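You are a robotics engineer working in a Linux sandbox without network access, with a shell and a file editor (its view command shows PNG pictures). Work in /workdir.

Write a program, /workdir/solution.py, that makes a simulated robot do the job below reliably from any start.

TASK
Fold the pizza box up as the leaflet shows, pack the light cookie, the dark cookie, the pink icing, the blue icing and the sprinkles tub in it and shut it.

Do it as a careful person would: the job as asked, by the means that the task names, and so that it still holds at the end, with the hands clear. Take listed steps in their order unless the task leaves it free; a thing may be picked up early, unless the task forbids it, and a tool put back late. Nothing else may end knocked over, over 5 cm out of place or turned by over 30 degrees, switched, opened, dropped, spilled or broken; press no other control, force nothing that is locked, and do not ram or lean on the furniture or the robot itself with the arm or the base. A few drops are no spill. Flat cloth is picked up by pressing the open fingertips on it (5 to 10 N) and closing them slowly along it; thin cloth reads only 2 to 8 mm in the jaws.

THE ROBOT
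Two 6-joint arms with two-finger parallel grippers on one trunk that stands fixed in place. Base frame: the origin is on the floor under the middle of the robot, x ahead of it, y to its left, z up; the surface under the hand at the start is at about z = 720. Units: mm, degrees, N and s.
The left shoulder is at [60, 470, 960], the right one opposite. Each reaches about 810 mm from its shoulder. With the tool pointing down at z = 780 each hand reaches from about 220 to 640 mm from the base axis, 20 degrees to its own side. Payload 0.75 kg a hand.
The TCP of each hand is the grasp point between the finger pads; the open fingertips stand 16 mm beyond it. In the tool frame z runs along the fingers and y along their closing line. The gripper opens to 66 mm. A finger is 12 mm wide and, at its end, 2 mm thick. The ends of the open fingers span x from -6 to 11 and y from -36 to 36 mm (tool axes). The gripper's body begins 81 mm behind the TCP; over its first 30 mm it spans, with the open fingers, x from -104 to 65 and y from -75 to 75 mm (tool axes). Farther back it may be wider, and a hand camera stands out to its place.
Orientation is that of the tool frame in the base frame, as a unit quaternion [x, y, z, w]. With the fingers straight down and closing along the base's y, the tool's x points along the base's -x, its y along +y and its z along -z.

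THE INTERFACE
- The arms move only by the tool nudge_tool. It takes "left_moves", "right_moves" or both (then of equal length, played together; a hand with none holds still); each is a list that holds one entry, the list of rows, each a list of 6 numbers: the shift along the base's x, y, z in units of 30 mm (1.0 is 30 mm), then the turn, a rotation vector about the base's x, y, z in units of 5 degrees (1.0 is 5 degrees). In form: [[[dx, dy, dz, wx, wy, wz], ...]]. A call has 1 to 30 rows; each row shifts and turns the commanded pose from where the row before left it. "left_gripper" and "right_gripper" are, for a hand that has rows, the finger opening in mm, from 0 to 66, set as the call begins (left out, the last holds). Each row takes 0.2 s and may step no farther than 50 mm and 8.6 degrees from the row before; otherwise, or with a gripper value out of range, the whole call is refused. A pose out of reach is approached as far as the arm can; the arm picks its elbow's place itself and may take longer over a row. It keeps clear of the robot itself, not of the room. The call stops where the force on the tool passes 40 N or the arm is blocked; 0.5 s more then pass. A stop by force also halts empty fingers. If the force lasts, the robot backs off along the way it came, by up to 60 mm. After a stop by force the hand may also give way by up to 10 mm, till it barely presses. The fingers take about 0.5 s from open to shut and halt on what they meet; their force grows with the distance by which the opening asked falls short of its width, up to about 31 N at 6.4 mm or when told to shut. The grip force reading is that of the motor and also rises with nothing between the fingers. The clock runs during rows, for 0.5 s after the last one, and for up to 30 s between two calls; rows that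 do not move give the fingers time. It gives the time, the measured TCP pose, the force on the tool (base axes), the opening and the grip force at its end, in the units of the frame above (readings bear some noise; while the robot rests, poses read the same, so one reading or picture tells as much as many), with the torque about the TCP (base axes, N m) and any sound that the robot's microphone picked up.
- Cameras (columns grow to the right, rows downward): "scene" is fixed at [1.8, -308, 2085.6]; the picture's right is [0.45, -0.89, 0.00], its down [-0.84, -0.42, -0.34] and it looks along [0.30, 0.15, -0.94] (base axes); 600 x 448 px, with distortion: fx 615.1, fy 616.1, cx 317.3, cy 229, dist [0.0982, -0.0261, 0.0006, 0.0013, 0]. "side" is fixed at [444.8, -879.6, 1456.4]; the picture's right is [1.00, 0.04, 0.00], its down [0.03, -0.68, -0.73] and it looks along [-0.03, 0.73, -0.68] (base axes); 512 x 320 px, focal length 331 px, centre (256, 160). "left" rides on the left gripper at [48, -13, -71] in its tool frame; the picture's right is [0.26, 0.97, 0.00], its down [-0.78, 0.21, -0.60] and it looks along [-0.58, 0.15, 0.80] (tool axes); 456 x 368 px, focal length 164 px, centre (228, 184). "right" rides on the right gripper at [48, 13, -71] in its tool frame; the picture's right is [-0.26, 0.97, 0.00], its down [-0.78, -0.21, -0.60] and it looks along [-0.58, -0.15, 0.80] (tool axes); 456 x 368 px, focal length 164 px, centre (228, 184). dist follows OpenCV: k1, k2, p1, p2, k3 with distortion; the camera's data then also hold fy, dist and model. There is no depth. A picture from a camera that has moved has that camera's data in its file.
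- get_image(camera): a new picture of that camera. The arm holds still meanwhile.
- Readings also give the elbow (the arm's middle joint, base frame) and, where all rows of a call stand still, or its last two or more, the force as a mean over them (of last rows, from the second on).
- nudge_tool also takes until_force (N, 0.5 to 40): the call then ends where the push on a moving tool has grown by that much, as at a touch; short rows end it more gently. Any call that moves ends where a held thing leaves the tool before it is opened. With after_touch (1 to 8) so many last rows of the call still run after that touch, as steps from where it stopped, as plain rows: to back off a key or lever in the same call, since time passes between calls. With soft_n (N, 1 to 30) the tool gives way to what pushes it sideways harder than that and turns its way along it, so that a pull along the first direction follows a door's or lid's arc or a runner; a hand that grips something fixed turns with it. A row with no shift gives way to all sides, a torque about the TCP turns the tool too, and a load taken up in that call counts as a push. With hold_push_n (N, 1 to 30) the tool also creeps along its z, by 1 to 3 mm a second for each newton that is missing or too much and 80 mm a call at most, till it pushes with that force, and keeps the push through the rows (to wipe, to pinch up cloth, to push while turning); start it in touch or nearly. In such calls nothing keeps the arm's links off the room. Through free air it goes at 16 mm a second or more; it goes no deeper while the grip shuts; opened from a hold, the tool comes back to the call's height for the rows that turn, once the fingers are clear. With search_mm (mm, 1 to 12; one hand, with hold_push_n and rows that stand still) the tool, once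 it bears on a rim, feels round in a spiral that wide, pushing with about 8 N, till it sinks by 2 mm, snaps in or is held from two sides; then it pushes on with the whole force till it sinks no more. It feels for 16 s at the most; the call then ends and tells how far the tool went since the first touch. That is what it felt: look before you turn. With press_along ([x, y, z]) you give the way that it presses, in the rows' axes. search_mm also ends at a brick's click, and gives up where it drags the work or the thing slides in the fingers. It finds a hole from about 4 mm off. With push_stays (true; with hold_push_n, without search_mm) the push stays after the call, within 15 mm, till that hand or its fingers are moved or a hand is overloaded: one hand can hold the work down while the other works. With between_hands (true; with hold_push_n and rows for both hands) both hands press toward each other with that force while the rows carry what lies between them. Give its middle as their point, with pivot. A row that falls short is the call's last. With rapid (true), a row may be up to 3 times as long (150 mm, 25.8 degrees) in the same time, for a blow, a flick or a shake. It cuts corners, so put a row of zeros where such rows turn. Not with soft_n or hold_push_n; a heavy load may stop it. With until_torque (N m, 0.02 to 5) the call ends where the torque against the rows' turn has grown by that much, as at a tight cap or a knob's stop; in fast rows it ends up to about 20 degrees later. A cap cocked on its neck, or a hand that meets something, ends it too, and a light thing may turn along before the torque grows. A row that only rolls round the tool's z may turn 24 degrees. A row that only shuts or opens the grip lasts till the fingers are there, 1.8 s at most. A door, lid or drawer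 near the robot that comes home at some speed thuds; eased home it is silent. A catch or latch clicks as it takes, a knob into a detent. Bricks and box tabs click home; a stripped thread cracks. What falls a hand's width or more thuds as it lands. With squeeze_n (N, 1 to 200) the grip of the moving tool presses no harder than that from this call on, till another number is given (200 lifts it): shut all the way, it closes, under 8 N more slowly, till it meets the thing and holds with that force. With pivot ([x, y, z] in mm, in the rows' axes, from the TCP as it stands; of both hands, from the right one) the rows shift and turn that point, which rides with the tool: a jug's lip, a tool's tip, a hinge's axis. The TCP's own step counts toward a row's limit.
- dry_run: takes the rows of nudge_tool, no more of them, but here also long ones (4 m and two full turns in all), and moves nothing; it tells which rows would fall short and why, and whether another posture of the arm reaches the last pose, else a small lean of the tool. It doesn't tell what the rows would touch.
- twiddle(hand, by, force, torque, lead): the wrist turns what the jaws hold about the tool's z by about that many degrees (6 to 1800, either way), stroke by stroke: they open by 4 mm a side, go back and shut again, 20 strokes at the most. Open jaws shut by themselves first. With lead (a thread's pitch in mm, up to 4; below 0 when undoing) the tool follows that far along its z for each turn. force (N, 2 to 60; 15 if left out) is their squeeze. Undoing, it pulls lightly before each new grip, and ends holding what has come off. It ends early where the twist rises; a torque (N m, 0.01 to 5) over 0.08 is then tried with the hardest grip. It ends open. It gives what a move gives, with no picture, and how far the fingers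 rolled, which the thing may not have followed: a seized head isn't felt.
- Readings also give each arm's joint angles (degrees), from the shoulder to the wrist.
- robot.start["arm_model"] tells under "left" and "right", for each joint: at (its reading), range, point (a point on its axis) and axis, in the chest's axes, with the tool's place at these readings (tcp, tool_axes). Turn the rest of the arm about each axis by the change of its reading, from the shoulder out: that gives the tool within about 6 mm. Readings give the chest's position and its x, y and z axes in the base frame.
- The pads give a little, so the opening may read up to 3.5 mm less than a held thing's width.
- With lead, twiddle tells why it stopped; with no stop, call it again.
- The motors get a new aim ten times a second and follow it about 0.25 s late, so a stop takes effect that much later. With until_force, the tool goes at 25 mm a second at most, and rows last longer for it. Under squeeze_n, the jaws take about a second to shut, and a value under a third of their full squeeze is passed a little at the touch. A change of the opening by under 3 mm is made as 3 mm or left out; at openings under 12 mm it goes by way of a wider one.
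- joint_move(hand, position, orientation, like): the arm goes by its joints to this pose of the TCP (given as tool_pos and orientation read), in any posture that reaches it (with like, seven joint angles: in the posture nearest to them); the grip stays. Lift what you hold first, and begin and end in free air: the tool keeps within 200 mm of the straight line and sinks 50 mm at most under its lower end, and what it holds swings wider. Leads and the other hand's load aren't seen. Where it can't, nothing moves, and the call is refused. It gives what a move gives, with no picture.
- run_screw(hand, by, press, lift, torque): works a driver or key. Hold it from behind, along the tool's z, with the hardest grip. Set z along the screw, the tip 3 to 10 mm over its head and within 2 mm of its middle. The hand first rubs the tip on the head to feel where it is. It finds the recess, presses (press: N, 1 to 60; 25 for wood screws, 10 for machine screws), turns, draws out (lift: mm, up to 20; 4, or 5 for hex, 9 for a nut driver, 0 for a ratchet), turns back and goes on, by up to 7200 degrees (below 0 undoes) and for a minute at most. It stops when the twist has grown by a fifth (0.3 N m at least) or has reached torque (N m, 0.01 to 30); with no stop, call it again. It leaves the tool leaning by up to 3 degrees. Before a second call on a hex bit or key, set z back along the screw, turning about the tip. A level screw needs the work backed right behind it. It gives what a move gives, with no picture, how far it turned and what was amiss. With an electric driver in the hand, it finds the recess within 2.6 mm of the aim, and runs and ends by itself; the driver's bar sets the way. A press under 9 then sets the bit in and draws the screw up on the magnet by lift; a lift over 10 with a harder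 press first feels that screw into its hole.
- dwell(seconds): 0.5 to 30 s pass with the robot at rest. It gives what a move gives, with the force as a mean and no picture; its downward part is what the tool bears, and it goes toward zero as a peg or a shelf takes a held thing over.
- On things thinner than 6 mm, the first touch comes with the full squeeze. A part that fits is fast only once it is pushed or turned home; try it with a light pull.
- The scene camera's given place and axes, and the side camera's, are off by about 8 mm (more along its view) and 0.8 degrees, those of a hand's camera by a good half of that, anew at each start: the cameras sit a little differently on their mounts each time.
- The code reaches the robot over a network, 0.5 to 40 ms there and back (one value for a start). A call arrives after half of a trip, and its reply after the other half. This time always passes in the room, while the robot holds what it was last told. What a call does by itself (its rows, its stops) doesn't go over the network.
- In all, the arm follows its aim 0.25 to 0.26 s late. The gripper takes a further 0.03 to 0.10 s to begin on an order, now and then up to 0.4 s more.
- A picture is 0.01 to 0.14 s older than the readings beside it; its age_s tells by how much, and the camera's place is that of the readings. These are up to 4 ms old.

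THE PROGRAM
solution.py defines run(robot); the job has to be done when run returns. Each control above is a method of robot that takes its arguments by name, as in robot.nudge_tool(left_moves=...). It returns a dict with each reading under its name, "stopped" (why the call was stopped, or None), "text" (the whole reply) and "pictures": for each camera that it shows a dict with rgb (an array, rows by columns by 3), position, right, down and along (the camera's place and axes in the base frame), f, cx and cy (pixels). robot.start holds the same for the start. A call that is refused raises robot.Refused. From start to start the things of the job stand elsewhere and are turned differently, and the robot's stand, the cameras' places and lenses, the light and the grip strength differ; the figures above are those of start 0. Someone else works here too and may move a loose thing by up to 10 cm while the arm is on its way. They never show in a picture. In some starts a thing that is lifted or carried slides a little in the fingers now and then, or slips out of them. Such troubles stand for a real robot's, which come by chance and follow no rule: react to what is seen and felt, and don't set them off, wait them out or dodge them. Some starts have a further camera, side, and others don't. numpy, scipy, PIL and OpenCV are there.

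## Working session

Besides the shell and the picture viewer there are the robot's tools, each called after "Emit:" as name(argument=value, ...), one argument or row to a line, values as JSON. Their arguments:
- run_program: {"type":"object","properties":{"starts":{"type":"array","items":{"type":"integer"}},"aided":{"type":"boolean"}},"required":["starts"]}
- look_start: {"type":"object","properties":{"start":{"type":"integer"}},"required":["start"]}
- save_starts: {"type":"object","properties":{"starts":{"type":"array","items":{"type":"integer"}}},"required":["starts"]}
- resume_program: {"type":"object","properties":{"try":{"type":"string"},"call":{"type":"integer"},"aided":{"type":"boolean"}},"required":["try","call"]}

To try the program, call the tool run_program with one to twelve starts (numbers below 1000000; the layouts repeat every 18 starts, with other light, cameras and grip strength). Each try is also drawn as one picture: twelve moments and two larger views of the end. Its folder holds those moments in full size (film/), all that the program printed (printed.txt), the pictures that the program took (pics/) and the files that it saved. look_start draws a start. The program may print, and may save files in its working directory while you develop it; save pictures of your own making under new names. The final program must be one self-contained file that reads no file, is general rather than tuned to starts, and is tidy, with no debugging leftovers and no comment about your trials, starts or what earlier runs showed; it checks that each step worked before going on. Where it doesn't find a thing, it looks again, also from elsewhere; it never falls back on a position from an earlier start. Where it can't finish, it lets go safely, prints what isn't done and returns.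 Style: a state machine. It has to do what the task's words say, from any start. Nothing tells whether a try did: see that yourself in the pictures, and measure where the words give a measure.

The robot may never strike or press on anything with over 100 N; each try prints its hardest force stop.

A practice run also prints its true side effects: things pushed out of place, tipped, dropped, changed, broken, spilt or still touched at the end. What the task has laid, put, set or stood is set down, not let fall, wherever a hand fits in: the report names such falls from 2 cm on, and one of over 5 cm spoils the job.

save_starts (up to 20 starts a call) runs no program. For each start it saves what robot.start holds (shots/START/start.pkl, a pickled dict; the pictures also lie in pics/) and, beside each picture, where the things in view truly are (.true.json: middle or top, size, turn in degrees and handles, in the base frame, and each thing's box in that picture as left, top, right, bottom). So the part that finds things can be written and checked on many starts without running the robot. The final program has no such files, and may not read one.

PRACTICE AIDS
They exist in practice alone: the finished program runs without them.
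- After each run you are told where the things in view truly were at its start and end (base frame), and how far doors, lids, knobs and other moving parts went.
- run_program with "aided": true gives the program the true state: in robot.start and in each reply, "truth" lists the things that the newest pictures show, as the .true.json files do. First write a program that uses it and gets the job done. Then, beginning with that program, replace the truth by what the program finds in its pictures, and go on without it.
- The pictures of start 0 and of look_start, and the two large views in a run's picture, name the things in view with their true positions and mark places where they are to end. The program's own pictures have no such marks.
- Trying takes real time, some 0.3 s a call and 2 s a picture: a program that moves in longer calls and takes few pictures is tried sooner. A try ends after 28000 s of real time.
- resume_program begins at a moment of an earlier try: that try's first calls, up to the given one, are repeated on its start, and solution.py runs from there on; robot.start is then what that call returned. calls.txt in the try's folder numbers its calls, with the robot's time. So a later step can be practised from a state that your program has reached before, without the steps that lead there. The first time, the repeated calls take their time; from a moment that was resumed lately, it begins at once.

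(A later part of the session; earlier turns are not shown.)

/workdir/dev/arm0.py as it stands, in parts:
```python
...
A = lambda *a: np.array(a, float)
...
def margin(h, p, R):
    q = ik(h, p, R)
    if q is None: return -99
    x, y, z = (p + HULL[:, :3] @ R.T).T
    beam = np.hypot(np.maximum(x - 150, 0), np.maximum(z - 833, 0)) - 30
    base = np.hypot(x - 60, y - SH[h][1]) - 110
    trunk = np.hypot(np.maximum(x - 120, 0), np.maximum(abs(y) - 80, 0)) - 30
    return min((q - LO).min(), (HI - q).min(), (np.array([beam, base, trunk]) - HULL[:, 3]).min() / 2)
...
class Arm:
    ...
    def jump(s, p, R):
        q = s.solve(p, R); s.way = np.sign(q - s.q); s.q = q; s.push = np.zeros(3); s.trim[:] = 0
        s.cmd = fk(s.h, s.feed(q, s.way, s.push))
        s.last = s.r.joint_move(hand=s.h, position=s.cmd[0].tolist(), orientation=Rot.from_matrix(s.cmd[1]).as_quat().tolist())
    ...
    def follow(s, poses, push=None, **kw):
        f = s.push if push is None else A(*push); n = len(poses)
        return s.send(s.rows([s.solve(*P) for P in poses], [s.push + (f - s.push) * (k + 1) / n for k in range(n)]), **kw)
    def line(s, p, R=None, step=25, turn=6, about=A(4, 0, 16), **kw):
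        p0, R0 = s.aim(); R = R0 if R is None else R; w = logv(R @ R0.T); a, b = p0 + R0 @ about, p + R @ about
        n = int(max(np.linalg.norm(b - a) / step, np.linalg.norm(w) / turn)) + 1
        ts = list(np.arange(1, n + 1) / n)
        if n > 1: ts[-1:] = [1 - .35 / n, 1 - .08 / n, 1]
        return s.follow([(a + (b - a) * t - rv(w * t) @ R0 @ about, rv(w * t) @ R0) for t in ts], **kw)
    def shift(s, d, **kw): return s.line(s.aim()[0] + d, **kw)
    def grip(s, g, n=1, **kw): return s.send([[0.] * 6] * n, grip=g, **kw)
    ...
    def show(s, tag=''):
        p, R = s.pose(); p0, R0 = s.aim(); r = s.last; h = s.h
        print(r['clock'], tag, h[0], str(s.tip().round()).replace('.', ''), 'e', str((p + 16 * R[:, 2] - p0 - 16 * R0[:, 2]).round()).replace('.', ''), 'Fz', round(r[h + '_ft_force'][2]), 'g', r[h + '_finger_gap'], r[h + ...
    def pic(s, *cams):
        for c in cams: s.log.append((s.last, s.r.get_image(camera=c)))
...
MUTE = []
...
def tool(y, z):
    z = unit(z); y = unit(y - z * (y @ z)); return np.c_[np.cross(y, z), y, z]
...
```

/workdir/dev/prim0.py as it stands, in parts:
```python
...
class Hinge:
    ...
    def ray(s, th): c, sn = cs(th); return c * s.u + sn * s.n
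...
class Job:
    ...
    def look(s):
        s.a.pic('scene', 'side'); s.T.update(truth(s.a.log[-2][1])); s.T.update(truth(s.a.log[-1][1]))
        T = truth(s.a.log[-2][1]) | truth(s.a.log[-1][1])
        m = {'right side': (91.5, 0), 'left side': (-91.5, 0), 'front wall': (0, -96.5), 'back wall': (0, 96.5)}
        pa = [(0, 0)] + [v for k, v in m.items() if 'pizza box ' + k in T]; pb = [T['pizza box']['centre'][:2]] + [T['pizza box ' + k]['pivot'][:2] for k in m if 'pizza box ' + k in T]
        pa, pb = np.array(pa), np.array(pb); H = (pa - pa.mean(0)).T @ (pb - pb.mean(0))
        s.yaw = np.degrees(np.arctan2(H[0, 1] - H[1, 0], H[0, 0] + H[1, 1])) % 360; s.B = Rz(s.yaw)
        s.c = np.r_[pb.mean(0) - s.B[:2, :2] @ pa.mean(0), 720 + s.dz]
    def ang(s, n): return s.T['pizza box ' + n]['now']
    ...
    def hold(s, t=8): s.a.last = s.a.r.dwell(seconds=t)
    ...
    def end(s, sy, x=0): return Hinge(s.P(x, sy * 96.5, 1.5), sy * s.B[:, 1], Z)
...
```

```bash
cd /workdir && cat dev/dbg.py dev/prim0.py dev/e7.py dev/mk.sh dev/p.sh dev/c.sh dev/z.py
```

```text
import glob, os
_KEYS = ('q', 'way', 'push', 'trim', 'cmd', 'gap')
def _key(r): return (round(r['clock'], 1), tuple(r['left_tool_pos']), tuple(r['right_tool_pos']))
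_ARMS = {}
def _save(r):
    with open('state.pkl', 'ab') as f: pickle.dump((r['clock'], r['left_tool_pos'], r['right_tool_pos'], {h: {k: getattr(a, k) for k in _KEYS} for h, a in _ARMS.items()}), f)
def _restore(r):
    for fn in sorted(glob.glob('/workdir/runs/*/state.pkl'))[::-1]:
        with open(fn, 'rb') as f:
            while True:
                try: c, l, rr, S = pickle.load(f)
                except EOFError: break
                if abs(c - r['clock']) < .11 and np.allclose(l, r['left_tool_pos'], atol=.5) and np.allclose(rr, r['right_tool_pos'], atol=.5):
                    for h, a in _ARMS.items():
                        for k, v in S[h].items(): setattr(a, k, v)
                    print('restored', fn, c); return
    print('NOT restored')
def _wrap(name):
    f = getattr(Arm, name)
    def g(s, *a, **k):
        r = f(s, *a, **k)
        if name == '__init__':
            _ARMS[s.h] = s
            if len(_ARMS) == 2 and s.last['clock'] > 0.5: _restore(s.last)
        else: _save(s.last)
        return r
    setattr(Arm, name, g)
for _n in ('__init__', 'send', 'jump'): _wrap(_n)

import re as _re
def _hear(robot):
    for n in ('nudge_tool', 'joint_move', 'dwell'):
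        def g(_f=getattr(robot, n), **k):
            r = _f(**k)
            for l in r['text'].split('\n'):
                if _re.search('sound|click|thud|heard|microph|left the', l): print('  HEARD', r['clock'], l[:200])
            return r
        setattr(robot, n, g)
def cs(a): return np.cos(np.radians(a)), np.sin(np.radians(a))
class Hinge:
    """o: point on the axis, u: direction of the unfolded flap, n: direction it folds toward."""
    def __init__(s, o, u, n): s.o, s.u, s.n = o, u, n; s.e = np.cross(u, n)
    def pt(s, a, h): return s.o + a * s.u + h * s.n
    def ray(s, th): c, sn = cs(th); return c * s.u + sn * s.n
    def hand(s, p, lean, side=0, flip=1):
        """lean > 0: the hand's body leans inward."""
        R = tool(flip * s.ray(lean), -s.ray(90 + lean))
        return at(p, rv(s.ray(lean) * side) @ R)
def best(h, plan, options):
    sc = [(min(min(margin(h, *P) for P in plan(*o)), 22) - 1e-2 * k, k) for k, o in enumerate(options)]
    m, k = max(sc); print('   option', options[k], round(m, 1)); return options[k]
class Job:
    def __init__(s, robot):
        _hear(robot); s.a = Arm(robot, 'right', OFF13['right']); s.b = Arm(robot, 'left', OFF13['left']); s.dz = 2.8; s.T = {}
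    def look(s):
        s.a.pic('scene', 'side'); s.T.update(truth(s.a.log[-2][1])); s.T.update(truth(s.a.log[-1][1]))
        T = truth(s.a.log[-2][1]) | truth(s.a.log[-1][1])
        m = {'right side': (91.5, 0), 'left side': (-91.5, 0), 'front wall': (0, -96.5), 'back wall': (0, 96.5)}
        pa = [(0, 0)] + [v for k, v in m.items() if 'pizza box ' + k in T]; pb = [T['pizza box']['centre'][:2]] + [T['pizza box ' + k]['pivot'][:2] for k in m if 'pizza box ' + k in T]
        pa, pb = np.array(pa), np.array(pb); H = (pa - pa.mean(0)).T @ (pb - pb.mean(0))
        s.yaw = np.degrees(np.arctan2(H[0, 1] - H[1, 0], H[0, 0] + H[1, 1])) % 360; s.B = Rz(s.yaw)
        s.c = np.r_[pb.mean(0) - s.B[:2, :2] @ pa.mean(0), 720 + s.dz]
    def ang(s, n): return s.T['pizza box ' + n]['now']
    def P(s, *v): return s.c + s.B @ A(*v)
    def goto(s, P, up=70, arm=None):
        a = arm or s.a
        a.jump(P[0] + up * Z, P[1])
    def side(s, sg, y): return Hinge(s.P(sg * 91.5, y, 1.5), sg * s.B[:, 0], Z)
    def pinch(s, H, flip, side=10):
        a = s.a; a.grip(56, squeeze_n=200)
        def P(t, h, x=21): return H.hand(H.pt(x, h), t, side, flip)
        s.goto(P(-2, 0))
        for t in (-2, -1, -3):
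            a.line(*P(t, 6), push=0 * Z); a.settle()
            a.line(*P(t, 0), push=-7 * Z)
            a.grip(34, 5, squeeze_n=12); a.show('pinch')
            if 40 < a.last['right_finger_gap'] < 44: break
            a.grip(56, 2, squeeze_n=200)
        a.line(*P(0, -1.5, 23)); a.grip(0, 3, squeeze_n=200); a.show('pinched')
    def carry(s, c, yaw):
        a = s.a; p, R = a.aim(); c0, y0 = s.c.copy(), s.yaw; c = np.r_[c, c0[2]]
        n = int(max(np.linalg.norm(c - c0) / 15, abs(yaw - y0) / 3)) + 2
        a.follow([(c0 + (c - c0) * t + Rz((yaw - y0) * t) @ (p - c0), Rz((yaw - y0) * t) @ R) for t in np.arange(1, n + 1) / n], push=0 * Z)
        s.c, s.yaw, s.B = c, yaw, Rz(yaw); a.show('carried')
    def fetch(s, c, yaw):
        a = s.a; s.look()
        def plan(sg, flip):
            H = s.side(sg, 116); p, R = H.hand(H.pt(22, 0), 0, 0, flip); D = Rz(yaw - s.yaw)
            return [(p, R), (np.r_[c, s.c[2]] + D @ (p - s.c), D @ R)] + ([(A(0, 0, 0), R)] if p[0] < 270 else [])
        sg, flip = best('right', plan, [(-1, 1), (-1, -1), (1, 1), (1, -1)])
        s.pinch(s.side(sg, 116), flip); a.shift(1 * Z, push=0 * Z); s.carry(c, yaw)
        a.grip(47, 3, squeeze_n=200); a.shift(60 * Z)
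    def hold(s, t=8): s.a.last = s.a.r.dwell(seconds=t)
    def raise_side(s, sg, y=-118):
        a = s.a; s.look(); H = s.side(sg, y)
        def P(t, side, flip, a=23): return H.hand(H.o + a * H.ray(t) - 1.0 * H.ray(90 + t), t, side, flip)
        side, flip = best('right', lambda b, f: [P(t, b, f) for t in range(0, 47, 3)], [(b, f) for b in (10, -10) for f in (1, -1)])
        s.pinch(H, flip, side)
        for k in range(3):
            if k: a.grip(0, 4, squeeze_n=200 if k == 1 else 12)
            a.follow([P(t, side, flip) for t in range(4, 47, 3)], push=-2 * Z); s.hold(); a.show('46')
            a.grip(47, 2, squeeze_n=200)
            a.follow([P(t, side, flip, 25) for t in range(42, -1, -6)], push=-3 * Z)
        a.show('back'); a.shift(70 * Z, push=0 * Z); a.show('up')
    def stand_side(s, sg, over, l0=-12):
        a = s.a; s.look(); H = s.side(sg, 0); d = 27
        def plan(side, flip): return [H.hand(H.o + 6 * H.u + d * H.ray(90 + t), t, side, flip) for t in np.linspace(l0, over, 14)]
        side, flip = best('right', plan, [(b, f) for b in (0, 12, -12, 22, -22) for f in (1, -1)])
        Ps = plan(side, flip); a.grip(60, squeeze_n=200)
        P0 = H.hand(H.pt(12, 14), l0, side, flip)
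        s.goto(P0); a.line(*P0)
        a.grip(30, 2); a.show('30'); a.line(*Ps[0], grip=0); a.grip(0, 2); a.show('shut'); a.grip(7, 2); a.grip(0, 2)
        a.follow(Ps[1:], push=-2 * Z); s.hold(10); a.show('over'); a.pic('right', 'side')
        a.follow(Ps[::-1][:-2], push=0 * Z)
        a.grip(30, 3); a.shift(80 * Z); a.show('up')
    def ear(s, sg, sy, top=153, push=12, r=44, z=26, hold=8):
        a = s.a; s.look(); o = s.P(sg * 91.5, sy * 93.3, 0); H = Hinge(o, sy * s.B[:, 1], -sg * s.B[:, 0])
        t0 = s.ang(('right' if sg > 0 else 'left') + (' back ear' if sy > 0 else ' front ear'))
        def P(t, flip): return at(o + r * H.ray(t) + z * Z, tool(flip * H.ray(90 + t), -Z))
        flip, = best('right', lambda f: [P(t, f) for t in np.linspace(t0, top, 12)], [(1,), (-1,)])
        a.grip(30); s.goto(P(t0, flip)); a.line(*P(t0, flip)); a.grip(0, 3)
        a.follow([P(t0, flip)], push=-push * Z)
        a.follow([P(t, flip) for t in np.linspace(t0, top, int((top - t0) / 6) + 2)]); a.show(top)
        if hold: s.hold(hold); a.show('held')
        a.follow([P(t, flip) for t in np.linspace(top, .645 * (top - 12), 9)]); a.grip(30, 2); a.shift(70 * Z, push=0 * Z); a.show('up')
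    def move_box(s, c, yaw, sg=-1):
        a = s.a; s.look(); H = s.side(sg, 0)
        def plan(f):
            p, R = H.hand(H.pt(1, 18), 0, 0, f); D = Rz(yaw - s.yaw)
            return [(p, R), (np.r_[c, s.c[2]] + D @ (p - s.c), D @ R)]
        f, = best('right', plan, [(1,), (-1,)]); P = plan(f)[0]
        a.grip(30); s.goto(P); a.line(*P); a.grip(0, 3); a.shift(2 * Z); s.carry(c, yaw); a.grip(30, 2); a.shift(70 * Z)
    def end(s, sy, x=0): return Hinge(s.P(x, sy * 96.5, 1.5), sy * s.B[:, 1], Z)
    def tip_over(s, sy, top=50, x=60):
        a = s.a; s.look(); H = s.end(sy, x)
        def P(t, f): return H.hand(H.o - 3.2 * H.ray(t) + 19 * H.ray(90 + t), t, *f)
        f, = best('right', lambda f: [P(-t, f) for t in range(0, top + 1, 5)], [((b, f),) for b in (0, 12, -12) for f in (1, -1)])
        a.grip(30); s.goto(P(0, f)); a.line(*P(0, f)); a.grip(0, 3); a.follow([P(0, f)], push=-9 * Z)
        a.follow([P(-t, f) for t in np.linspace(0, top, 14)]); s.hold(); a.show('tipped'); a.pic('side', 'scene')
        a.follow([P(-t, f) for t in np.linspace(top, 0, 14)]); a.grip(20, 2); a.shift(80 * Z, push=0 * Z); a.show('up')
    def front1(s):
        a = s.a; s.look(); H = s.end(-1)
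        def plan(b, f):
            p, R = H.hand(H.pt(29, 19), -55, b, f); back = 75 * H.ray(27) + 75 * (R[:, 2] @ H.e) * -H.e
            return [(p + back + 30 * Z, R), (p + back, R), (p, R)] + [H.hand(H.o + 33 * H.ray(90 + t), t, b, f) for t in np.linspace(-55, 0, 14)]
        Ps = plan(*best('right', plan, [(b, f) for b in (0, 12, -12, 22, -22, 30, -30) for f in (1, -1)]))
        a.grip(40); a.jump(*Ps[0]); a.line(*Ps[1]); a.pic('side'); a.line(*Ps[2]); a.show('under'); a.pic('side')
        a.grip(0, 3); a.show('shut')
        a.follow(Ps[3:], push=-3 * Z); s.hold(); a.show('front up'); a.pic('side')
        a.follow(Ps[:6:-1], push=0 * Z); a.grip(20, 2); a.show('free'); a.shift(-80 * a.aim()[1][:, 2]); a.show('out')
    def chain(s, H, th, fold, r, off=0):
        return H.o + 48.2 * H.ray(th) + 6.6 * H.ray(th + fold / 2) + r * H.ray(th + fold) + off * H.ray(th + fold - 90)
    def front2(s, r=32, over=15, last=150):
        a = s.a; s.look(); H = s.end(-1); t0 = s.ang('front wall')
        def plan(b, f):
            P0 = H.hand(s.chain(H, t0, 0, r), t0 - 90, b, f)
            one = [H.hand(s.chain(H, t0 + (90 - t0) * u, 65 * u, r) - over * u * H.u, (t0 - 90) * (1 - u) + 65 * u, b, f) for u in np.linspace(0, 1, 28)]
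            return [(P0[0] - 45 * P0[1][:, 2], P0[1])] + one
        b, f = best('right', plan, [(b, f) for b in (0, 12, -12, 22, -22, 30, -30) for f in (1, -1)]); Ps = plan(b, f)
        a.grip(34); a.jump(*Ps[0]); a.line(*Ps[1]); a.grip(0, 3); a.show('shut')
        a.follow(Ps[2:8], push=-9 * Z); a.show('a'); a.follow(Ps[8:18]); a.show('b'); a.follow(Ps[18:]); a.show('c'); a.pic('side', 'right')
        def O(fold, lean, gap):
            p, R = H.hand(s.chain(H, 90, fold, r, 1.5) - over * H.u, lean, b, f); return p - f * R[:, 1] * gap / 2, R
        for fold, lean, gap in ((75, 60, 10), (88, 55, 17), (100, 48, 24), (112, 40, 30), (125, 30, 30), (138, 22, 30), (last, 15, 30)):
            a.line(*O(fold, lean, gap), grip=gap, turn=3, push=-6 * Z); a.show(fold); a.pic('right')
        s.hold(); a.show('held'); a.pic('side')
        a.follow([O(fo, 15, 30) for fo in np.linspace(last, 90, 7)], push=0 * Z); a.shift(50 * Z); a.show('up'); a.pic('side', 'right')
    def chain3(s, H, th, f2, f3, r, off=0):
        return H.o + 48.2 * H.ray(th) + 6.6 * H.ray(th + f2) + r * H.ray(th + f2 + f3) + off * H.ray(th + f2 + f3 - 90)
    def front3(s, r=38):
        a = s.a; s.look(); H = s.end(-1); t0 = A(s.ang('front wall'), s.ang('wall top'), s.ang('inner wall'))
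        def I(t, lean, gap, b, f, dr=0):
            p, R = H.hand(s.chain3(H, *t, r + dr, 1.5), lean, b, f); return p + f * R[:, 1] * gap / 2, R
        def plan(b, f): return [I(t0 + (A(90, 95, 15) - t0) * u, -20 + 15 * u, 64, b, f, 3 * (1 - u)) for u in np.linspace(0, 1, 16)] + [I(A(90, 90, 90), 0, 10, b, f)]
        b, f = best('right', plan, [(b, f) for b in (0, 12, -12) for f in (1, -1)]); Ps = plan(b, f)
        a.grip(64); a.jump(Ps[0][0] + 45 * Z + 8 * H.u, Ps[0][1]); a.line(*Ps[0]); a.show('touch')
        a.follow(Ps[1:6], push=-5 * Z); a.show('a'); a.follow(Ps[6:11]); a.show('b'); a.follow(Ps[11:-1]); a.show('c'); a.pic('right')
        for f3 in (20, 32, 44, 55, 66, 78, 90):
            t = A(90, 92, f3); gap = (H.o - s.chain3(H, *t, r, 1.5)) @ H.u + 1.5
            a.line(*I(t, 0, gap, b, f), grip=gap, push=-4 * Z); a.show(f3); a.pic('right')
        a.grip(0, 3); a.show('shut'); print(a.last['text'][-300:]); a.pic('right')
        a.grip(22, 2); a.show('open'); a.shift(70 * Z, push=0 * Z); a.show('up'); a.pic('right', 'side')
    def lidhinge(s, sg, sl, sy=250):
        L = s.B @ Rx(sl); o = s.P(0, 96.5, 1.5)
        return Hinge(o + L @ A(sg * 86.6, sy - 96.5, 0), sg * L[:, 0], L[:, 2]) if sg else Hinge(o + L @ A(0, 230.5, 0), L[:, 1], L[:, 2])
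    def flap_pose(s, sl, w, b, f, back=0, r=22, short=0):
        H = s.lidhinge(0, sl); p, R = H.hand(H.o + r * H.ray(w) - short * H.u, w - 90, b, f); return p - back * R[:, 2], R
    def back_up(s):
        a = s.a; s.look(); s0 = s.ang('back wall') + s.ang('lid') * .8
        def plan(b, f): return [s.flap_pose(s0, 5, b, f, 50), s.flap_pose(s0, 5, b, f)] + [s.flap_pose(s0 + (92 - s0) * u, 5 * (1 - u), b, f, short=2 * u) for u in np.linspace(0, 1, 22)]
        b, f = best('right', plan, [(b, f) for b in (0, 12, -12, 22, -22) for f in (1, -1)]); Ps = plan(b, f)
        a.grip(56); a.jump(*Ps[0]); a.line(*Ps[1]); a.show('at'); a.grip(0, 3); a.show('shut')
        a.follow(Ps[2:13], push=-3 * Z); a.show('half'); a.follow(Ps[13:]); s.hold(); a.show('top'); a.pic('side')
        a.follow(Ps[:10:-1], push=0 * Z); a.grip(40, 2); a.show('free'); a.shift(-55 * a.aim()[1][:, 2]); a.show('out')
    def wing(s, sg, top=150, r=25, rest=87, up=9):
        a = s.a; s.look(); s0 = s.ang('back wall') + s.ang('lid') * .8
        def P(sl, w, psi, f, back=0):
            H = s.lidhinge(sg, sl, 290); L = s.B @ Rx(sl); ca, sa = cs(psi)
            p, R = at(H.o + r * H.ray(w), tool(f * H.ray(w + 90), -ca * L[:, 1] - sa * H.ray(w))); return p + back * L[:, 1], R
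        def plan(psi, f): return [P(s0, 0, psi, f, 55), P(s0, 0, psi, f), P(s0 + up, 0, psi, f, -2)] + [P(s0 + up, w, psi, f, -2) for w in np.linspace(0, top, 25)]
        psi, f = best('right', plan, [(b, f) for b in (32, 25, 18) for f in (1, -1)]); Ps = plan(psi, f)
        a.grip(40); a.jump(*Ps[0]); a.line(*Ps[1]); a.show('at'); a.grip(0, 3); a.show('shut')
        a.line(*Ps[2], push=-6 * (s.B @ Rx(s0 + up))[:, 1]); a.show('push')
        a.follow(Ps[3:18]); a.show('mid'); a.follow(Ps[18:])
        s.hold(10); a.show('over'); a.pic('side', 'scene')
        a.follow([P(s0 + up * (1 - u), top + (rest - top) * u, psi, f) for u in np.linspace(0, 1, 11)], push=0 * Z); a.show('back')
        a.grip(36, 2); a.line(*P(s0, rest, psi, f, 60)); a.show('out')
    def flap(s, top=152, rest=88):
        a = s.a; s.look(); s0 = s.ang('back wall') + s.ang('lid') * .8
        def plan(b, f): return [s.flap_pose(s0, 8, b, f, 50), s.flap_pose(s0, 8, b, f)] + [s.flap_pose(s0 * (1 - u), 8 + 92 * u, b, f) for u in np.linspace(0, 1, 16)] + [s.flap_pose(0, w, b, f) for w in np.linspace(100, top, 11)[1:]]
        b, f = best('right', plan, [(b, f) for b in (0, 12, -12, 22, -22) for f in (1, -1)]); Ps = plan(b, f)
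        a.grip(56); a.jump(*Ps[0]); a.line(*Ps[1]); a.show('at'); a.grip(0, 3); a.show('shut')
        a.follow(Ps[2:18]); a.show('100'); a.follow(Ps[18:], push=-3 * Z); s.hold(10); a.show('over'); a.pic('side')
        a.follow([s.flap_pose(s0 * u, top + (rest - top) * u, b, f) for u in np.linspace(0, 1, 14)], push=0 * Z); a.show('back')
        a.grip(36, 2); a.shift(-60 * a.aim()[1][:, 2]); a.show('out')
    def pack(s, name, slot, squeeze, arm):
        a = arm; s.look(); a.pic(a.h); s.T.update(truth(a.log[-1][1])); t = s.T[name]; p = A(*t['centre'][:2], 724 + 6 + s.dz * 0); q = s.P(*slot, 3 + 6 - s.dz); d = t['size'][0]
        def G(p, az, tilt): y = A(*cs(az), 0); return at(p, rv(y * tilt) @ tool(y, -Z))
        def plan(az, az2, tilt): return [G(p + 70 * Z, az, tilt), G(p, az, tilt), G(q + 80 * Z, az2, tilt), G(q, az2, tilt)]
        o = [(az, s.yaw + k + e, tl) for tl in (0, 10, -10, 20, -20, 28, -28) for e in (0, 15, -15) for k in (0, 180) for az in (s.yaw + k + e + j for j in (0, 20, -20, 45, -45))]
        sc = [(min(min(margin(a.h, *P) for P in plan(*v)), 6) - 1e-3 * k, k) for k, v in enumerate(o)]; m, k = max(sc); print(name, o[k], m); Ps = plan(*o[k])
        a.grip(66, squeeze_n=200); a.jump(*Ps[0]); a.line(Ps[1][0] + 20 * Z, Ps[1][1]); a.settle(); a.line(*Ps[1]); a.show('at')
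        a.grip(0, 8, squeeze_n=squeeze); a.show('grip'); a.line(*Ps[0]); a.line(*Ps[2]); a.line(Ps[3][0] + 12 * Z, Ps[3][1]); a.line(*Ps[3]); a.show('down')
        a.grip(min(66, d + 7), 3, squeeze_n=200); a.line(*Ps[2]); a.show('up')
def run(robot):
    s = Job(robot); a = s.a; MUTE[:] = ['front', 'inner', 'side', 'ear', 'lid', 'wall']
    s.move_box((370, -60), 185, 1); a.jump(A(420, -450, 980), DOWN)
    for n, slot, f in (('light cookie', (33, 36), 4), ('dark cookie', (33, -34), 4), ('pink icing', (-42, 50), 6), ('blue icing', (-42, 3), 6), ('sprinkles tub', (-42, -44), 6)):
        s.pack(n, slot, f, s.b)
    s.b.jump(A(350, 330, 1000), DOWN); a.pic('scene', 'side')
#!/bin/bash
cd /workdir; cat dev/arm0.py dev/dbg.py dev/prim0.py dev/$1.py > solution.py
#!/bin/bash
cd /workdir; D=$(ls -d runs/* | tail -1); echo $D; sed -E 's/ F \[[^]]*\]//; s/  +/ /g' $D/printed.txt | cut -c1-220 | tail -n ${1:-200}
#!/bin/bash
# usage: c.sh run t0 t1
awk -v a=$2 -v b=$3 '$2>=a && $2<=b {printf "%s:%s:%s ", $1, $2, substr($4,1,3)}' /workdir/runs/$1*/calls.txt; echo
import cv2,glob,numpy as np,sys,re
# usage: z.py regex n cols x0 x1 y0 y1 scale [run]
rx,n,cols,x0,x1,y0,y1,sc=sys.argv[1],*map(int,sys.argv[2:8]),float(sys.argv[8])
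D=sorted(glob.glob('/workdir/runs/'+(sys.argv[9] if len(sys.argv)>9 else '')+'*'))[-1]
fs=[f for f in sorted(glob.glob(D+'/pics/*.png')) if re.search(rx,f.split('/')[-1])][-n:]
ims=[]
for f in fs:
    im=cv2.resize(cv2.imread(f)[y0:y1,x0:x1],(int((x1-x0)*sc),int((y1-y0)*sc)),interpolation=cv2.INTER_CUBIC); cv2.putText(im,f.split('/')[-1][:-4],(3,14),0,.5,(0,255,255),1); ims.append(im)
while len(ims)%cols: ims.append(ims[0]*0)
cv2.imwrite('/workdir/tmp/a.png',np.vstack([np.hstack(ims[i:i+cols]) for i in range(0,len(ims),cols)]))
```

Emit:
resume_program(
  try="037_start13",
  call=383,
  aided=true,
)

```text
start 13: the program ran to its end; ended at 782 s after 97 calls; force stops 2, the hardest at 54 N; side effects: kit cookie0 broken; picture: runs/038_start13/film.png
truly, at the start (base frame, mm): pizza box middle [358.0, -161.0, 721.0], turned -180.0 degrees; light cookie middle [331.0, 256.0, 732.0], turned -92.0 degrees; pizza box inside top [358.0, -163.0, 723.0], turned -180.0 degrees; dark cookie middle [341.0, 179.0, 732.0], turned -72.0 degrees; pink icing middle [418.0, 253.0, 735.0], turned -92.0 degrees; blue icing middle [426.0, 176.0, 735.0], turned -92.0 degrees; sprinkles tub middle [500.0, 212.0, 735.0], turned -92.0 degrees; pizza box right front ear middle [242.0, -39.0, 721.0], turned to -0.0 degrees (shut 90.0, open 0.0); pizza box front wall middle [358.0, -40.0, 721.0], turned to -0.0 degrees (shut 90.0, open 0.0); pizza box wall top middle [358.0, -13.0, 721.0], turned to -0.0 degrees (shut 90.0, open 0.0); pizza box inner wall middle [358.0, 14.0, 721.0], turned to 0.0 degrees (shut 90.0, open 0.0); pizza box right side middle [243.0, -162.0, 721.0], turned to 0.0 degrees (shut 90.0, open 0.0); teal party tray middle [412.0,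 215.0, 725.0], turned -92.0 degrees; pizza box left front ear middle [473.0, -38.0, 721.0], turned to -0.0 degrees (shut 90.0, open 0.0); pizza box left side middle [474.0, -161.0, 721.0], turned to 0.0 degrees (shut 90.0, open 0.0); pizza box right back ear middle [243.0, -282.0, 721.0], turned to 0.0 degrees (shut 90.0, open 0.0)
truly, at the end (base frame, mm): pizza box middle [367.0, -60.0, 721.0], turned -175.0 degrees; light cookie middle [-10406.0, 14646.0, -59992.0], turned -92.0 degrees; pizza box inside top [367.0, -62.0, 723.0], turned -175.0 degrees; dark cookie middle [328.0, -29.0, 731.0], turned -70.0 degrees; pink icing middle [408.0, -102.0, 734.0], turned -91.0 degrees; blue icing middle [404.0, -54.0, 734.0], turned -91.0 degrees; sprinkles tub middle [403.0, -11.0, 734.0], turned -92.0 degrees; pizza box lid flap middle [394.0, -369.0, 817.0], turned to 84.2 degrees (shut 90.0, open 0.0); pizza box left lid wing middle [476.0, -276.0, 787.0], turned to 80.9 degrees (shut 90.0, open 0.0); pizza box lid middle [387.0, -287.0, 769.0], turned to -2.4 degrees (shut 90.0, open 0.0); pizza box right lid wing middle [298.0, -292.0, 787.0], turned to 82.1 degrees (shut 90.0, open 0.0); teal party tray middle [413.0, 210.0, 725.0], turned -91.0 degrees; pizza box wall top middle [358.0, 33.0, 770.0], turned to 83.5 degrees (shut 90.0, open 0.0); pizza box back wall middle [377.0, -179.0, 730.0], turned to 21.3 degrees (shut 90.0, open 0.0); pizza box front wall middle [358.0, 36.0, 746.0], turned to 89.4 degrees (shut 90.0, open 0.0); pizza box left back ear middle [439.0, -148.0, 745.0], turned to 87.8 degrees (shut 90.0, open 0.0)
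truly, parts that move: pizza box right front ear turns from 90 (shut) to 0 (open) degrees: -0 at the start, -0 to -0 on the way, -0 at the end; pizza box front wall turns from 90 (shut) to 0 (open) degrees: -0 at the start, -0 to 89.4 on the way, 89.4 at the end; pizza box wall top turns from 90 (shut) to 0 (open) degrees: -0 at the start, -0 to 83.5 on the way, 83.5 at the end; pizza box inner wall turns from 90 (shut) to 0 (open) degrees: 0 at the start, 0 to 95.6 on the way, 95.5 at the end; pizza box right side turns from 90 (shut) to 0 (open) degrees: 0 at the start, 0 to 91.6 on the way, 91.4 at the end; pizza box left front ear turns from 90 (shut) to 0 (open) degrees: -0 at the start, -0 to -0 on the way, -0 at the end; pizza box left side turns from 90 (shut) to 0 (open) degrees: 0 at the start, 0 to 90.1 on the way, 90.1 at the end; pizza box right back ear turns from 90 (shut) to 0 (open) degrees: 0 at the start, 0 to 89.9 on the way, 89.9 at the end
restored /workdir/runs/037_start13/state.pkl 658.4
   option (-1,) 4.2
668.9 carried r [278 -68 743] e [ 0 -0 -1] Fz 3 g 1.9 32.7  | [369, -61, 725] 185 t1 
light cookie (np.float64(184.739072318513), np.float64(184.739072318513), 20) 5.91
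  HEARD 680.9 heard: crash
680.9 at l [335 255 739] e [ 4 -1  9] Fz 26 g 66.0 0.1  | [369, -60, 721] 185 t0 
686.8 grip l [335 256 731] e [4 0 1] Fz 5 g 7.4 10.8  | [369, -60, 721] 185 t0 
694.5 down l [ 338 -101  731] e [-1 -2  2] Fz 7 g 7.4 10.9  | [369, -60, 721] 185 t0 
697.8 up l [ 338 -100  811] e [-1 -1  2] Fz -8 g 61.2 0.0  | [367, -60, 721] 185 t0 
dark cookie (np.float64(185.042926368418), np.float64(185.042926368418), 0) 6.0
704.9 at l [341 176 728] e [-2  2 -2] Fz 6 g 66.0 0.0  | [367, -60, 721] 185 t0 
707.8 grip l [343 175 727] e [-0  1 -3] Fz 5 g 51.8 2.7  | [367, -60, 721] 185 t0 
714.4 down l [329 -29 729] e [-2 -0 -0] Fz 5 g 51.8 3.5  | [367, -60, 721] 185 t0 
717.5 up l [329 -32 811] e [-2 -3  2] Fz -8 g 61.0 0.0  | [367, -60, 721] 185 t0 
pink icing (np.float64(200.042926368418), np.float64(200.042926368418), 28) 2.077566032069665
724.9 at l [421 247 731] e [ 2 -1  1] Fz 8 g 66.0 0.1  | [367, -60, 721] 185 t0 
728.8 grip l [421 247 731] e [ 2 -1  1] Fz 6 g 40.3 6.9  | [367, -60, 721] 185 t0 
736.6 down l [ 412 -107  731] e [-1 -1  1] Fz 7 g 40.3 6.9  | [367, -60, 721] 185 t0 
740.0 up l [ 412 -108  812] e [-1 -2  3] Fz -7 g 49.2 0.1  | [367, -60, 721] 185 t0 
blue icing (np.float64(200.042926368418), np.float64(200.042926368418), 20) 5.9
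747.2 at l [429 170 733] e [ 1 -2  3] Fz 6 g 66.0 0.2  | [367, -60, 721] 185 t0 
751.2 grip l [432 167 732] e [ 4 -5  2] Fz 5 g 40.3 3.8  | [367, -60, 721] 185 t0 
757.9 down l [409 -62 732] e [-0 -3  3] Fz 5 g 40.3 3.9  | [367, -60, 721] 185 t0 
761.1 up l [408 -62 812] e [-1 -2  3] Fz -9 g 49.2 0.1  | [367, -60, 721] 185 t0 
sprinkles tub (np.float64(185.042926368418), np.float64(185.042926368418), 10) 5.97
766.5 at l [502 208 731] e [ 1 -1  1] Fz 6 g 66.0 0.0  | [367, -60, 721] 185 t0 
770.2 grip l [502 207 730] e [ 1 -2 -0] Fz 6 g 40.3 5.0  | [367, -60, 721] 185 t0 
776.9 down l [404 -14 730] e [-1 -1  1] Fz 5 g 40.3 4.3  | [367, -60, 721] 185 t0 
780.0 up l [404 -14 809] e [-1 -1  0] Fz -8 g 49.2 0.1  | [367, -60, 721] 185 t0
```

View /workdir/runs/038_start13/film.png

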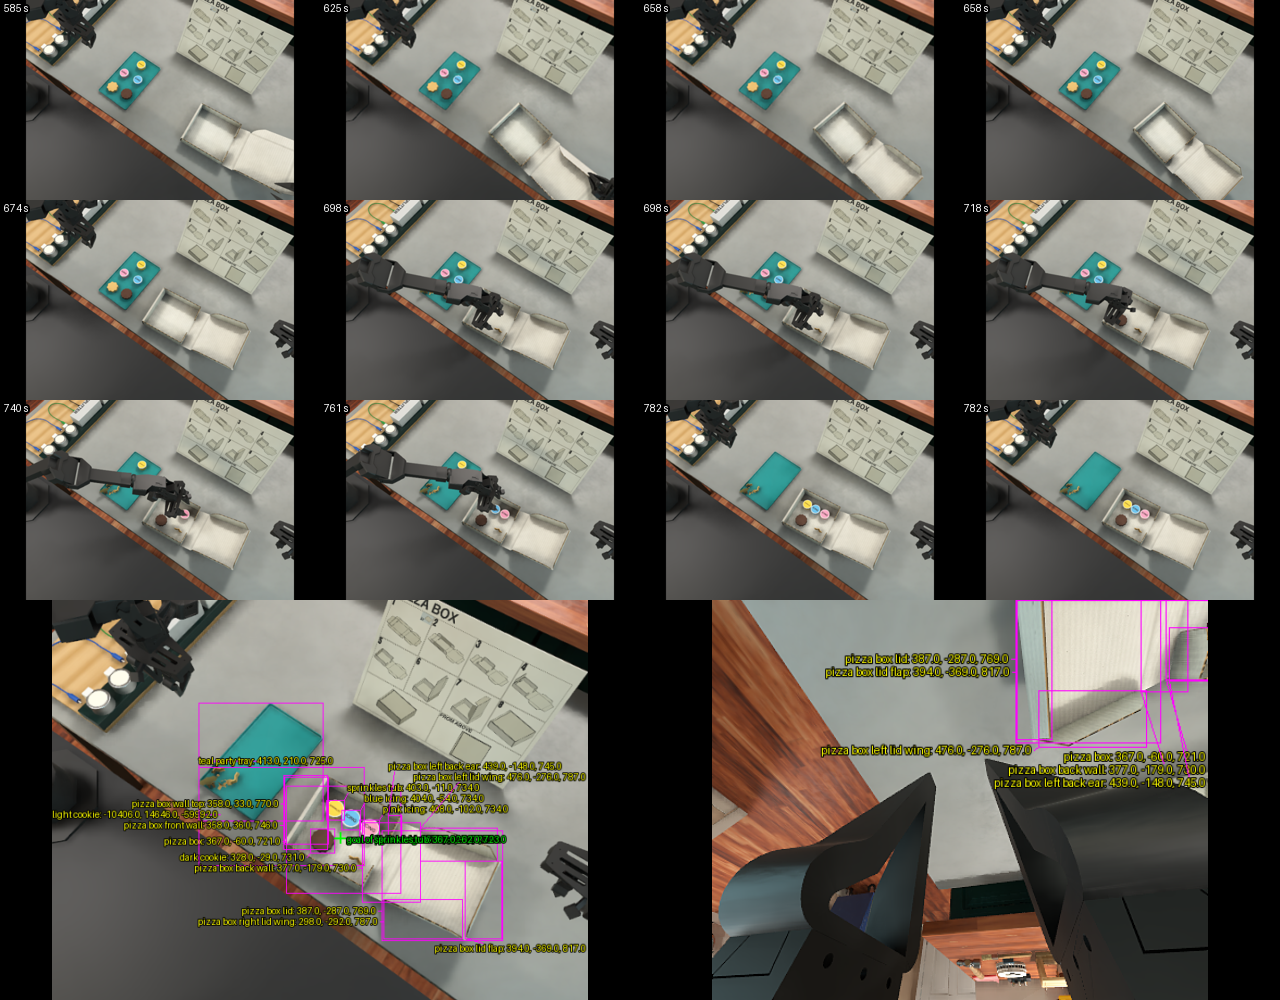

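```bash
cd /workdir && ls runs/038_start13/ runs/038_start13/pics | tail -40; tail -n 100 runs/038_start13/calls.txt | cut -c1-150 | head -40
```

```text
runs/038_start13/pics:
441_scene.json
441_scene.png
442_side.json
442_side.png
452_scene.json
452_scene.png
453_side.json
453_side.png
454_left.json
454_left.png
469_scene.json
469_scene.png
470_side.json
470_side.png
471_left.json
471_left.png
486_scene.json
486_scene.png
487_side.json
487_side.png
488_left.json
488_left.png
503_scene.json
503_scene.png
504_side.json
504_side.png
505_left.json
505_left.png
520_scene.json
520_scene.png
521_side.json
521_side.png
522_left.json
522_left.png
536_scene.json
536_scene.png
537_side.json
537_side.png
381 655.1 s nudge_tool
382 656.6 s nudge_tool
383 658.4 s joint_move
384 658.4 s get_image
385 658.5 s get_image
386 659.4 s nudge_tool
387 662.3 s joint_move
388 663.9 s nudge_tool
389 665.2 s nudge_tool
390 665.9 s nudge_tool
391 668.9 s nudge_tool
392 670.0 s nudge_tool
393 671.5 s nudge_tool
394 674.1 s joint_move
395 674.1 s get_image
396 674.1 s get_image
397 674.2 s get_image
398 675.0 s nudge_tool
399 676.6 s joint_move
400 677.9 s nudge_tool
401 678.7 s nudge_tool
402 679.4 s nudge_tool
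403 680.1 s nudge_tool
404 680.9 s nudge_tool
405 686.8 s nudge_tool
406 688.3 s nudge_tool
407 692.2 s nudge_tool
408 693.8 s nudge_tool
409 694.5 s nudge_tool
410 696.0 s nudge_tool
411 697.8 s nudge_tool
412 697.8 s get_image
413 697.8 s get_image
414 697.9 s get_image
415 698.9 s nudge_tool
416 700.6 s joint_move
417 702.0 s nudge_tool
418 702.7 s nudge_tool
419 703.4 s nudge_tool
420 704.1 s nudge_tool
```

```bash
cd /workdir && tail -3 runs/038_start13/calls.txt && cat > dev/e8.py <<'EOF'
def lidpose(s, tb, tl, r=155, off=0):
    H = s.end(1); sl = tb + tl
    p = H.o + 48.2 * H.ray(tb) + r * H.ray(sl) + (1.5 + off) * H.ray(sl - 90)
    pitch = np.interp(sl, (90, 180), (40, 75)); z = -H.ray(pitch)
    R = tool(s.B[:, 0], z)
    if R[2, 0] < 0: R = tool(-s.B[:, 0], z)
    x = np.interp(sl - pitch, (80, 100), (9.5, -1.5))
    return p - R @ A(x, 0, 16), R
def run(robot):
    s = Job(robot); a = s.a; MUTE[:] = ['front', 'inner', 'side', 'ear', 'top']
    s.look(); t0 = s.ang('back wall'); l0 = s.ang('lid')
    Ps = [lidpose(s, t0, l0, 215, 25), lidpose(s, t0, l0, 160, 25)] + [lidpose(s, t, 0, 160, np.interp(t, (t0, 55), (18, 0))) for t in np.linspace(t0, 90, 15)]
    print([round(margin('right', *P)) for P in Ps])
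    a.grip(30, squeeze_n=200); a.jump(*Ps[0]); a.line(*Ps[1]); a.pic('side'); a.show('at')
    a.follow(Ps[2:8]); a.pic('side'); a.show('a'); a.follow(Ps[8:]); a.pic('side'); a.show('90')
    a.follow([lidpose(s, 90, t, 160) for t in np.linspace(0, 45, 10)]); a.pic('side'); a.show('45')
    a.follow([lidpose(s, 90, t, 160) for t in np.linspace(45, 65, 5)]); a.pic('side'); a.show('65')
    for tb, tl in ((86, 75), (82, 84), (82, 88), (84, 90), (88, 89), (90, 90)):
        a.line(*lidpose(s, tb, tl, 160)); a.pic('side'); a.show((tb, tl))
    a.follow([lidpose(s, 93, 87, 160)], push=-8 * Z); s.hold(10); a.pic('side'); a.show('held')
    a.shift(70 * Z, push=0 * Z); a.pic('side'); a.show('up'); s.hold(5); a.pic('side', 'scene'); a.show('end')
EOF
dev/mk.sh e8
```

```text
478 782.3 s joint_move
479 782.3 s get_image
480 782.3 s get_image
```

Emit:
resume_program(
  try="038_start13",
  call=478,
  aided=true,
)

```text
start 13: the program ran to its end; ended at 818 s after 34 calls; force stops 1, the hardest at 40 N; side effects: kit cookie0 broken; kit tray was pushed out of place; kit box lid is still touched; picture: runs/039_start13/film.png
truly, at the start (base frame, mm): pizza box middle [358.0, -161.0, 721.0], turned -180.0 degrees; light cookie middle [331.0, 256.0, 732.0], turned -92.0 degrees; pizza box inside top [358.0, -163.0, 723.0], turned -180.0 degrees; dark cookie middle [341.0, 179.0, 732.0], turned -72.0 degrees; pink icing middle [418.0, 253.0, 735.0], turned -92.0 degrees; blue icing middle [426.0, 176.0, 735.0], turned -92.0 degrees; sprinkles tub middle [500.0, 212.0, 735.0], turned -92.0 degrees; pizza box right front ear middle [242.0, -39.0, 721.0], turned to -0.0 degrees (shut 90.0, open 0.0); pizza box front wall middle [358.0, -40.0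, 721.0], turned to -0.0 degrees (shut 90.0, open 0.0); pizza box wall top middle [358.0, -13.0, 721.0], turned to -0.0 degrees (shut 90.0, open 0.0); pizza box inner wall middle [358.0, 14.0, 721.0], turned to 0.0 degrees (shut 90.0, open 0.0); pizza box right side middle [243.0, -162.0, 721.0], turned to 0.0 degrees (shut 90.0, open 0.0); teal party tray middle [412.0, 215.0, 725.0], turned -92.0 degrees; pizza box left front ear middle [473.0, -38.0, 721.0], turned to -0.0 degrees (shut 90.0, open 0.0); pizza box left side middle [474.0, -161.0, 721.0], turned to 0.0 degrees (shut 90.0, open 0.0); pizza box right back ear middle [243.0, -282.0, 721.0], turned to 0.0 degrees (shut 90.0, open 0.0)
truly, at the end (base frame, mm): pizza box middle [365.0, 83.0, 721.0], turned -178.0 degrees; light cookie middle [-10406.0, 14646.0, -59992.0], turned -92.0 degrees; pizza box inside top [365.0, 82.0, 723.0], turned -178.0 degrees; dark cookie middle [328.0, 112.0, 731.0], turned -73.0 degrees; pink icing middle [405.0, 35.0, 734.0], turned -94.0 degrees; blue icing middle [403.0, 82.0, 734.0], turned -94.0 degrees; pizza box lid flap middle [366.0, 62.0, 935.0], turned to 84.1 degrees (shut 90.0, open 0.0); pizza box lid middle [368.0, 11.0, 855.0], turned to 29.9 degrees (shut 90.0, open 0.0); pizza box right lid wing middle [277.0, 26.0, 851.0], turned to 80.3 degrees (shut 90.0, open 0.0); pizza box back wall middle [369.0, -17.0, 745.0], turned to 80.6 degrees (shut 90.0, open 0.0); pizza box left side middle [456.0, 87.0, 746.0], turned to 90.0 degrees (shut 90.0, open 0.0); pizza box right side middle [274.0, 80.0, 746.0], turned to 91.2 degrees (shut 90.0, open 0.0); pizza box wall top middle [361.0, 177.0, 770.0], turned to 83.5 degrees (shut 90.0, open 0.0); pizza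 box inner wall middle [361.0, 173.0, 747.0], turned to 95.5 degrees (shut 90.0, open 0.0); pizza box front wall middle [361.0, 180.0, 746.0], turned to 89.4 degrees (shut 90.0, open 0.0); teal party tray middle [416.0, 269.0, 725.0], turned -88.0 degrees
truly, parts that move: pizza box right front ear turns from 90 (shut) to 0 (open) degrees: -0 at the start, -0 to -0 on the way, -0 at the end; pizza box front wall turns from 90 (shut) to 0 (open) degrees: -0 at the start, -0 to 89.4 on the way, 89.4 at the end; pizza box wall top turns from 90 (shut) to 0 (open) degrees: -0 at the start, -0 to 83.5 on the way, 83.5 at the end; pizza box inner wall turns from 90 (shut) to 0 (open) degrees: 0 at the start, 0 to 95.6 on the way, 95.5 at the end; pizza box right side turns from 90 (shut) to 0 (open) degrees: 0 at the start, 0 to 91.5 on the way, 91.2 at the end; pizza box left front ear turns from 90 (shut) to 0 (open) degrees: -0 at the start, -0 to -0 on the way, -0 at the end; pizza box left side turns from 90 (shut) to 0 (open) degrees: 0 at the start, 0 to 90.1 on the way, 90 at the end; pizza box right back ear turns from 90 (shut) to 0 (open) degrees: 0 at the start, 0 to 95.1 on the way, 90.8 at the end
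restored /workdir/runs/038_start13/state.pkl 782.3
[33, 32, 34, 37, 41, 44, 47, 48, 49, 49, 49, 50, 49, 48, 46, 45, 43]
786.3 at r [ 393 -364  764] e [-0  0 -1] Fz 5 g 29.8 0.1  | [367, -60, 721] 185 t0 bw=21.3 llw=80.9 l=-2.4 lf=84.2 rlw=82.1
788.1 a r [ 388 -309  865] e [-0 -1  0] Fz -8 g 29.8 0.1  | [367, -60, 721] 185 t0 bw=42.3 llw=80.9 l=2.7 lf=84.2 rlw=82.1
790.5 90 r [ 377 -161  928] e [ 1 -0 -0] Fz 1 g 29.8 0.0  | [367, -60, 721] 185 t0 bw=82.9 llw=80.9 l=8.8 lf=84.2 rlw=82.1
793.0 45 r [368 -49 884] e [ 2 -0  0] Fz 1 g 29.8 0.1  | [359, 20, 721] 184 t0 bw=90.5 llw=80.9 l=15.1 lf=84.2 rlw=82.1
794.6 65 r [365 -12 844] e [3 0 2] Fz 4 g 29.8 0.0  | [358, 23, 721] 183 t0 bw=90.5 llw=80.9 l=41.0 lf=84.2 rlw=82.1
795.3 (86, 75) r [368  -5 841] e [ 6  2 14] Fz 12 g 29.5 0.1  | [361, 32, 721] 183 t0 bw=90.5 llw=80.7 l=41.4 lf=84.2 rlw=81.8
796.1 (82, 84) r [370  -2 831] e [ 8  4 17] Fz 12 g 29.8 0.0  | [362, 45, 721] 182 t0 bw=90.5 llw=80.4 l=41.3 lf=84.2 rlw=81.5
796.9 (82, 88) r [371   2 824] e [10  4 21] Fz 16 g 29.5 0.0  | [363, 54, 721] 182 t0 bw=90.6 llw=80.2 l=41.4 lf=84.2 rlw=81.2
797.6 (84, 90) r [373   8 819] e [11  6 26] Fz 20 g 29.8 0.0  | [364, 65, 721] 183 t0 bw=90.6 llw=80.0 l=41.4 lf=84.1 rlw=80.8
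798.4 (88, 89) r [374  13 816] e [13  7 32] Fz 23 g 29.8 0.0  | [365, 72, 721] 182 t0 bw=90.6 llw=79.8 l=41.3 lf=84.1 rlw=80.5
799.1 (90, 90) r [373  16 809] e [13  7 34] Fz 24 g 29.8 0.1  | [364, 81, 721] 182 t0 bw=90.7 llw=79.5 l=41.3 lf=84.1 rlw=80.3
STOP stopped in row 1 (right hand): the force on the tool passed its limit at 40 N (the readings are from after the stop); the commanded pose is now the measured one
810.9 held r [373  16 809] e [ 0 -0  0] Fz 1 g 30.0 0.2  | [365, 83, 721] 182 t0 bw=90.7 llw=79.4 l=40.6 lf=84.1 rlw=80.3
812.6 up r [377  22 894] e [ 4  5 15] Fz -5 g 29.8 0.0  | [365, 83, 721] 182 t0 bw=80.9 llw=79.4 l=29.9 lf=84.1 rlw=80.3
818.2 end r [378  23 899] e [ 4  6 19] Fz -2 g 29.8 0.0  | [365, 83, 721] 182 t0 bw=80.6 llw=79.4 l=29.9 lf=84.1 rlw=80.3
```

```bash
cd /workdir && python3 dev/z.py 'side' 14 4 110 330 20 230 1.45
```

```text
(no output)
```

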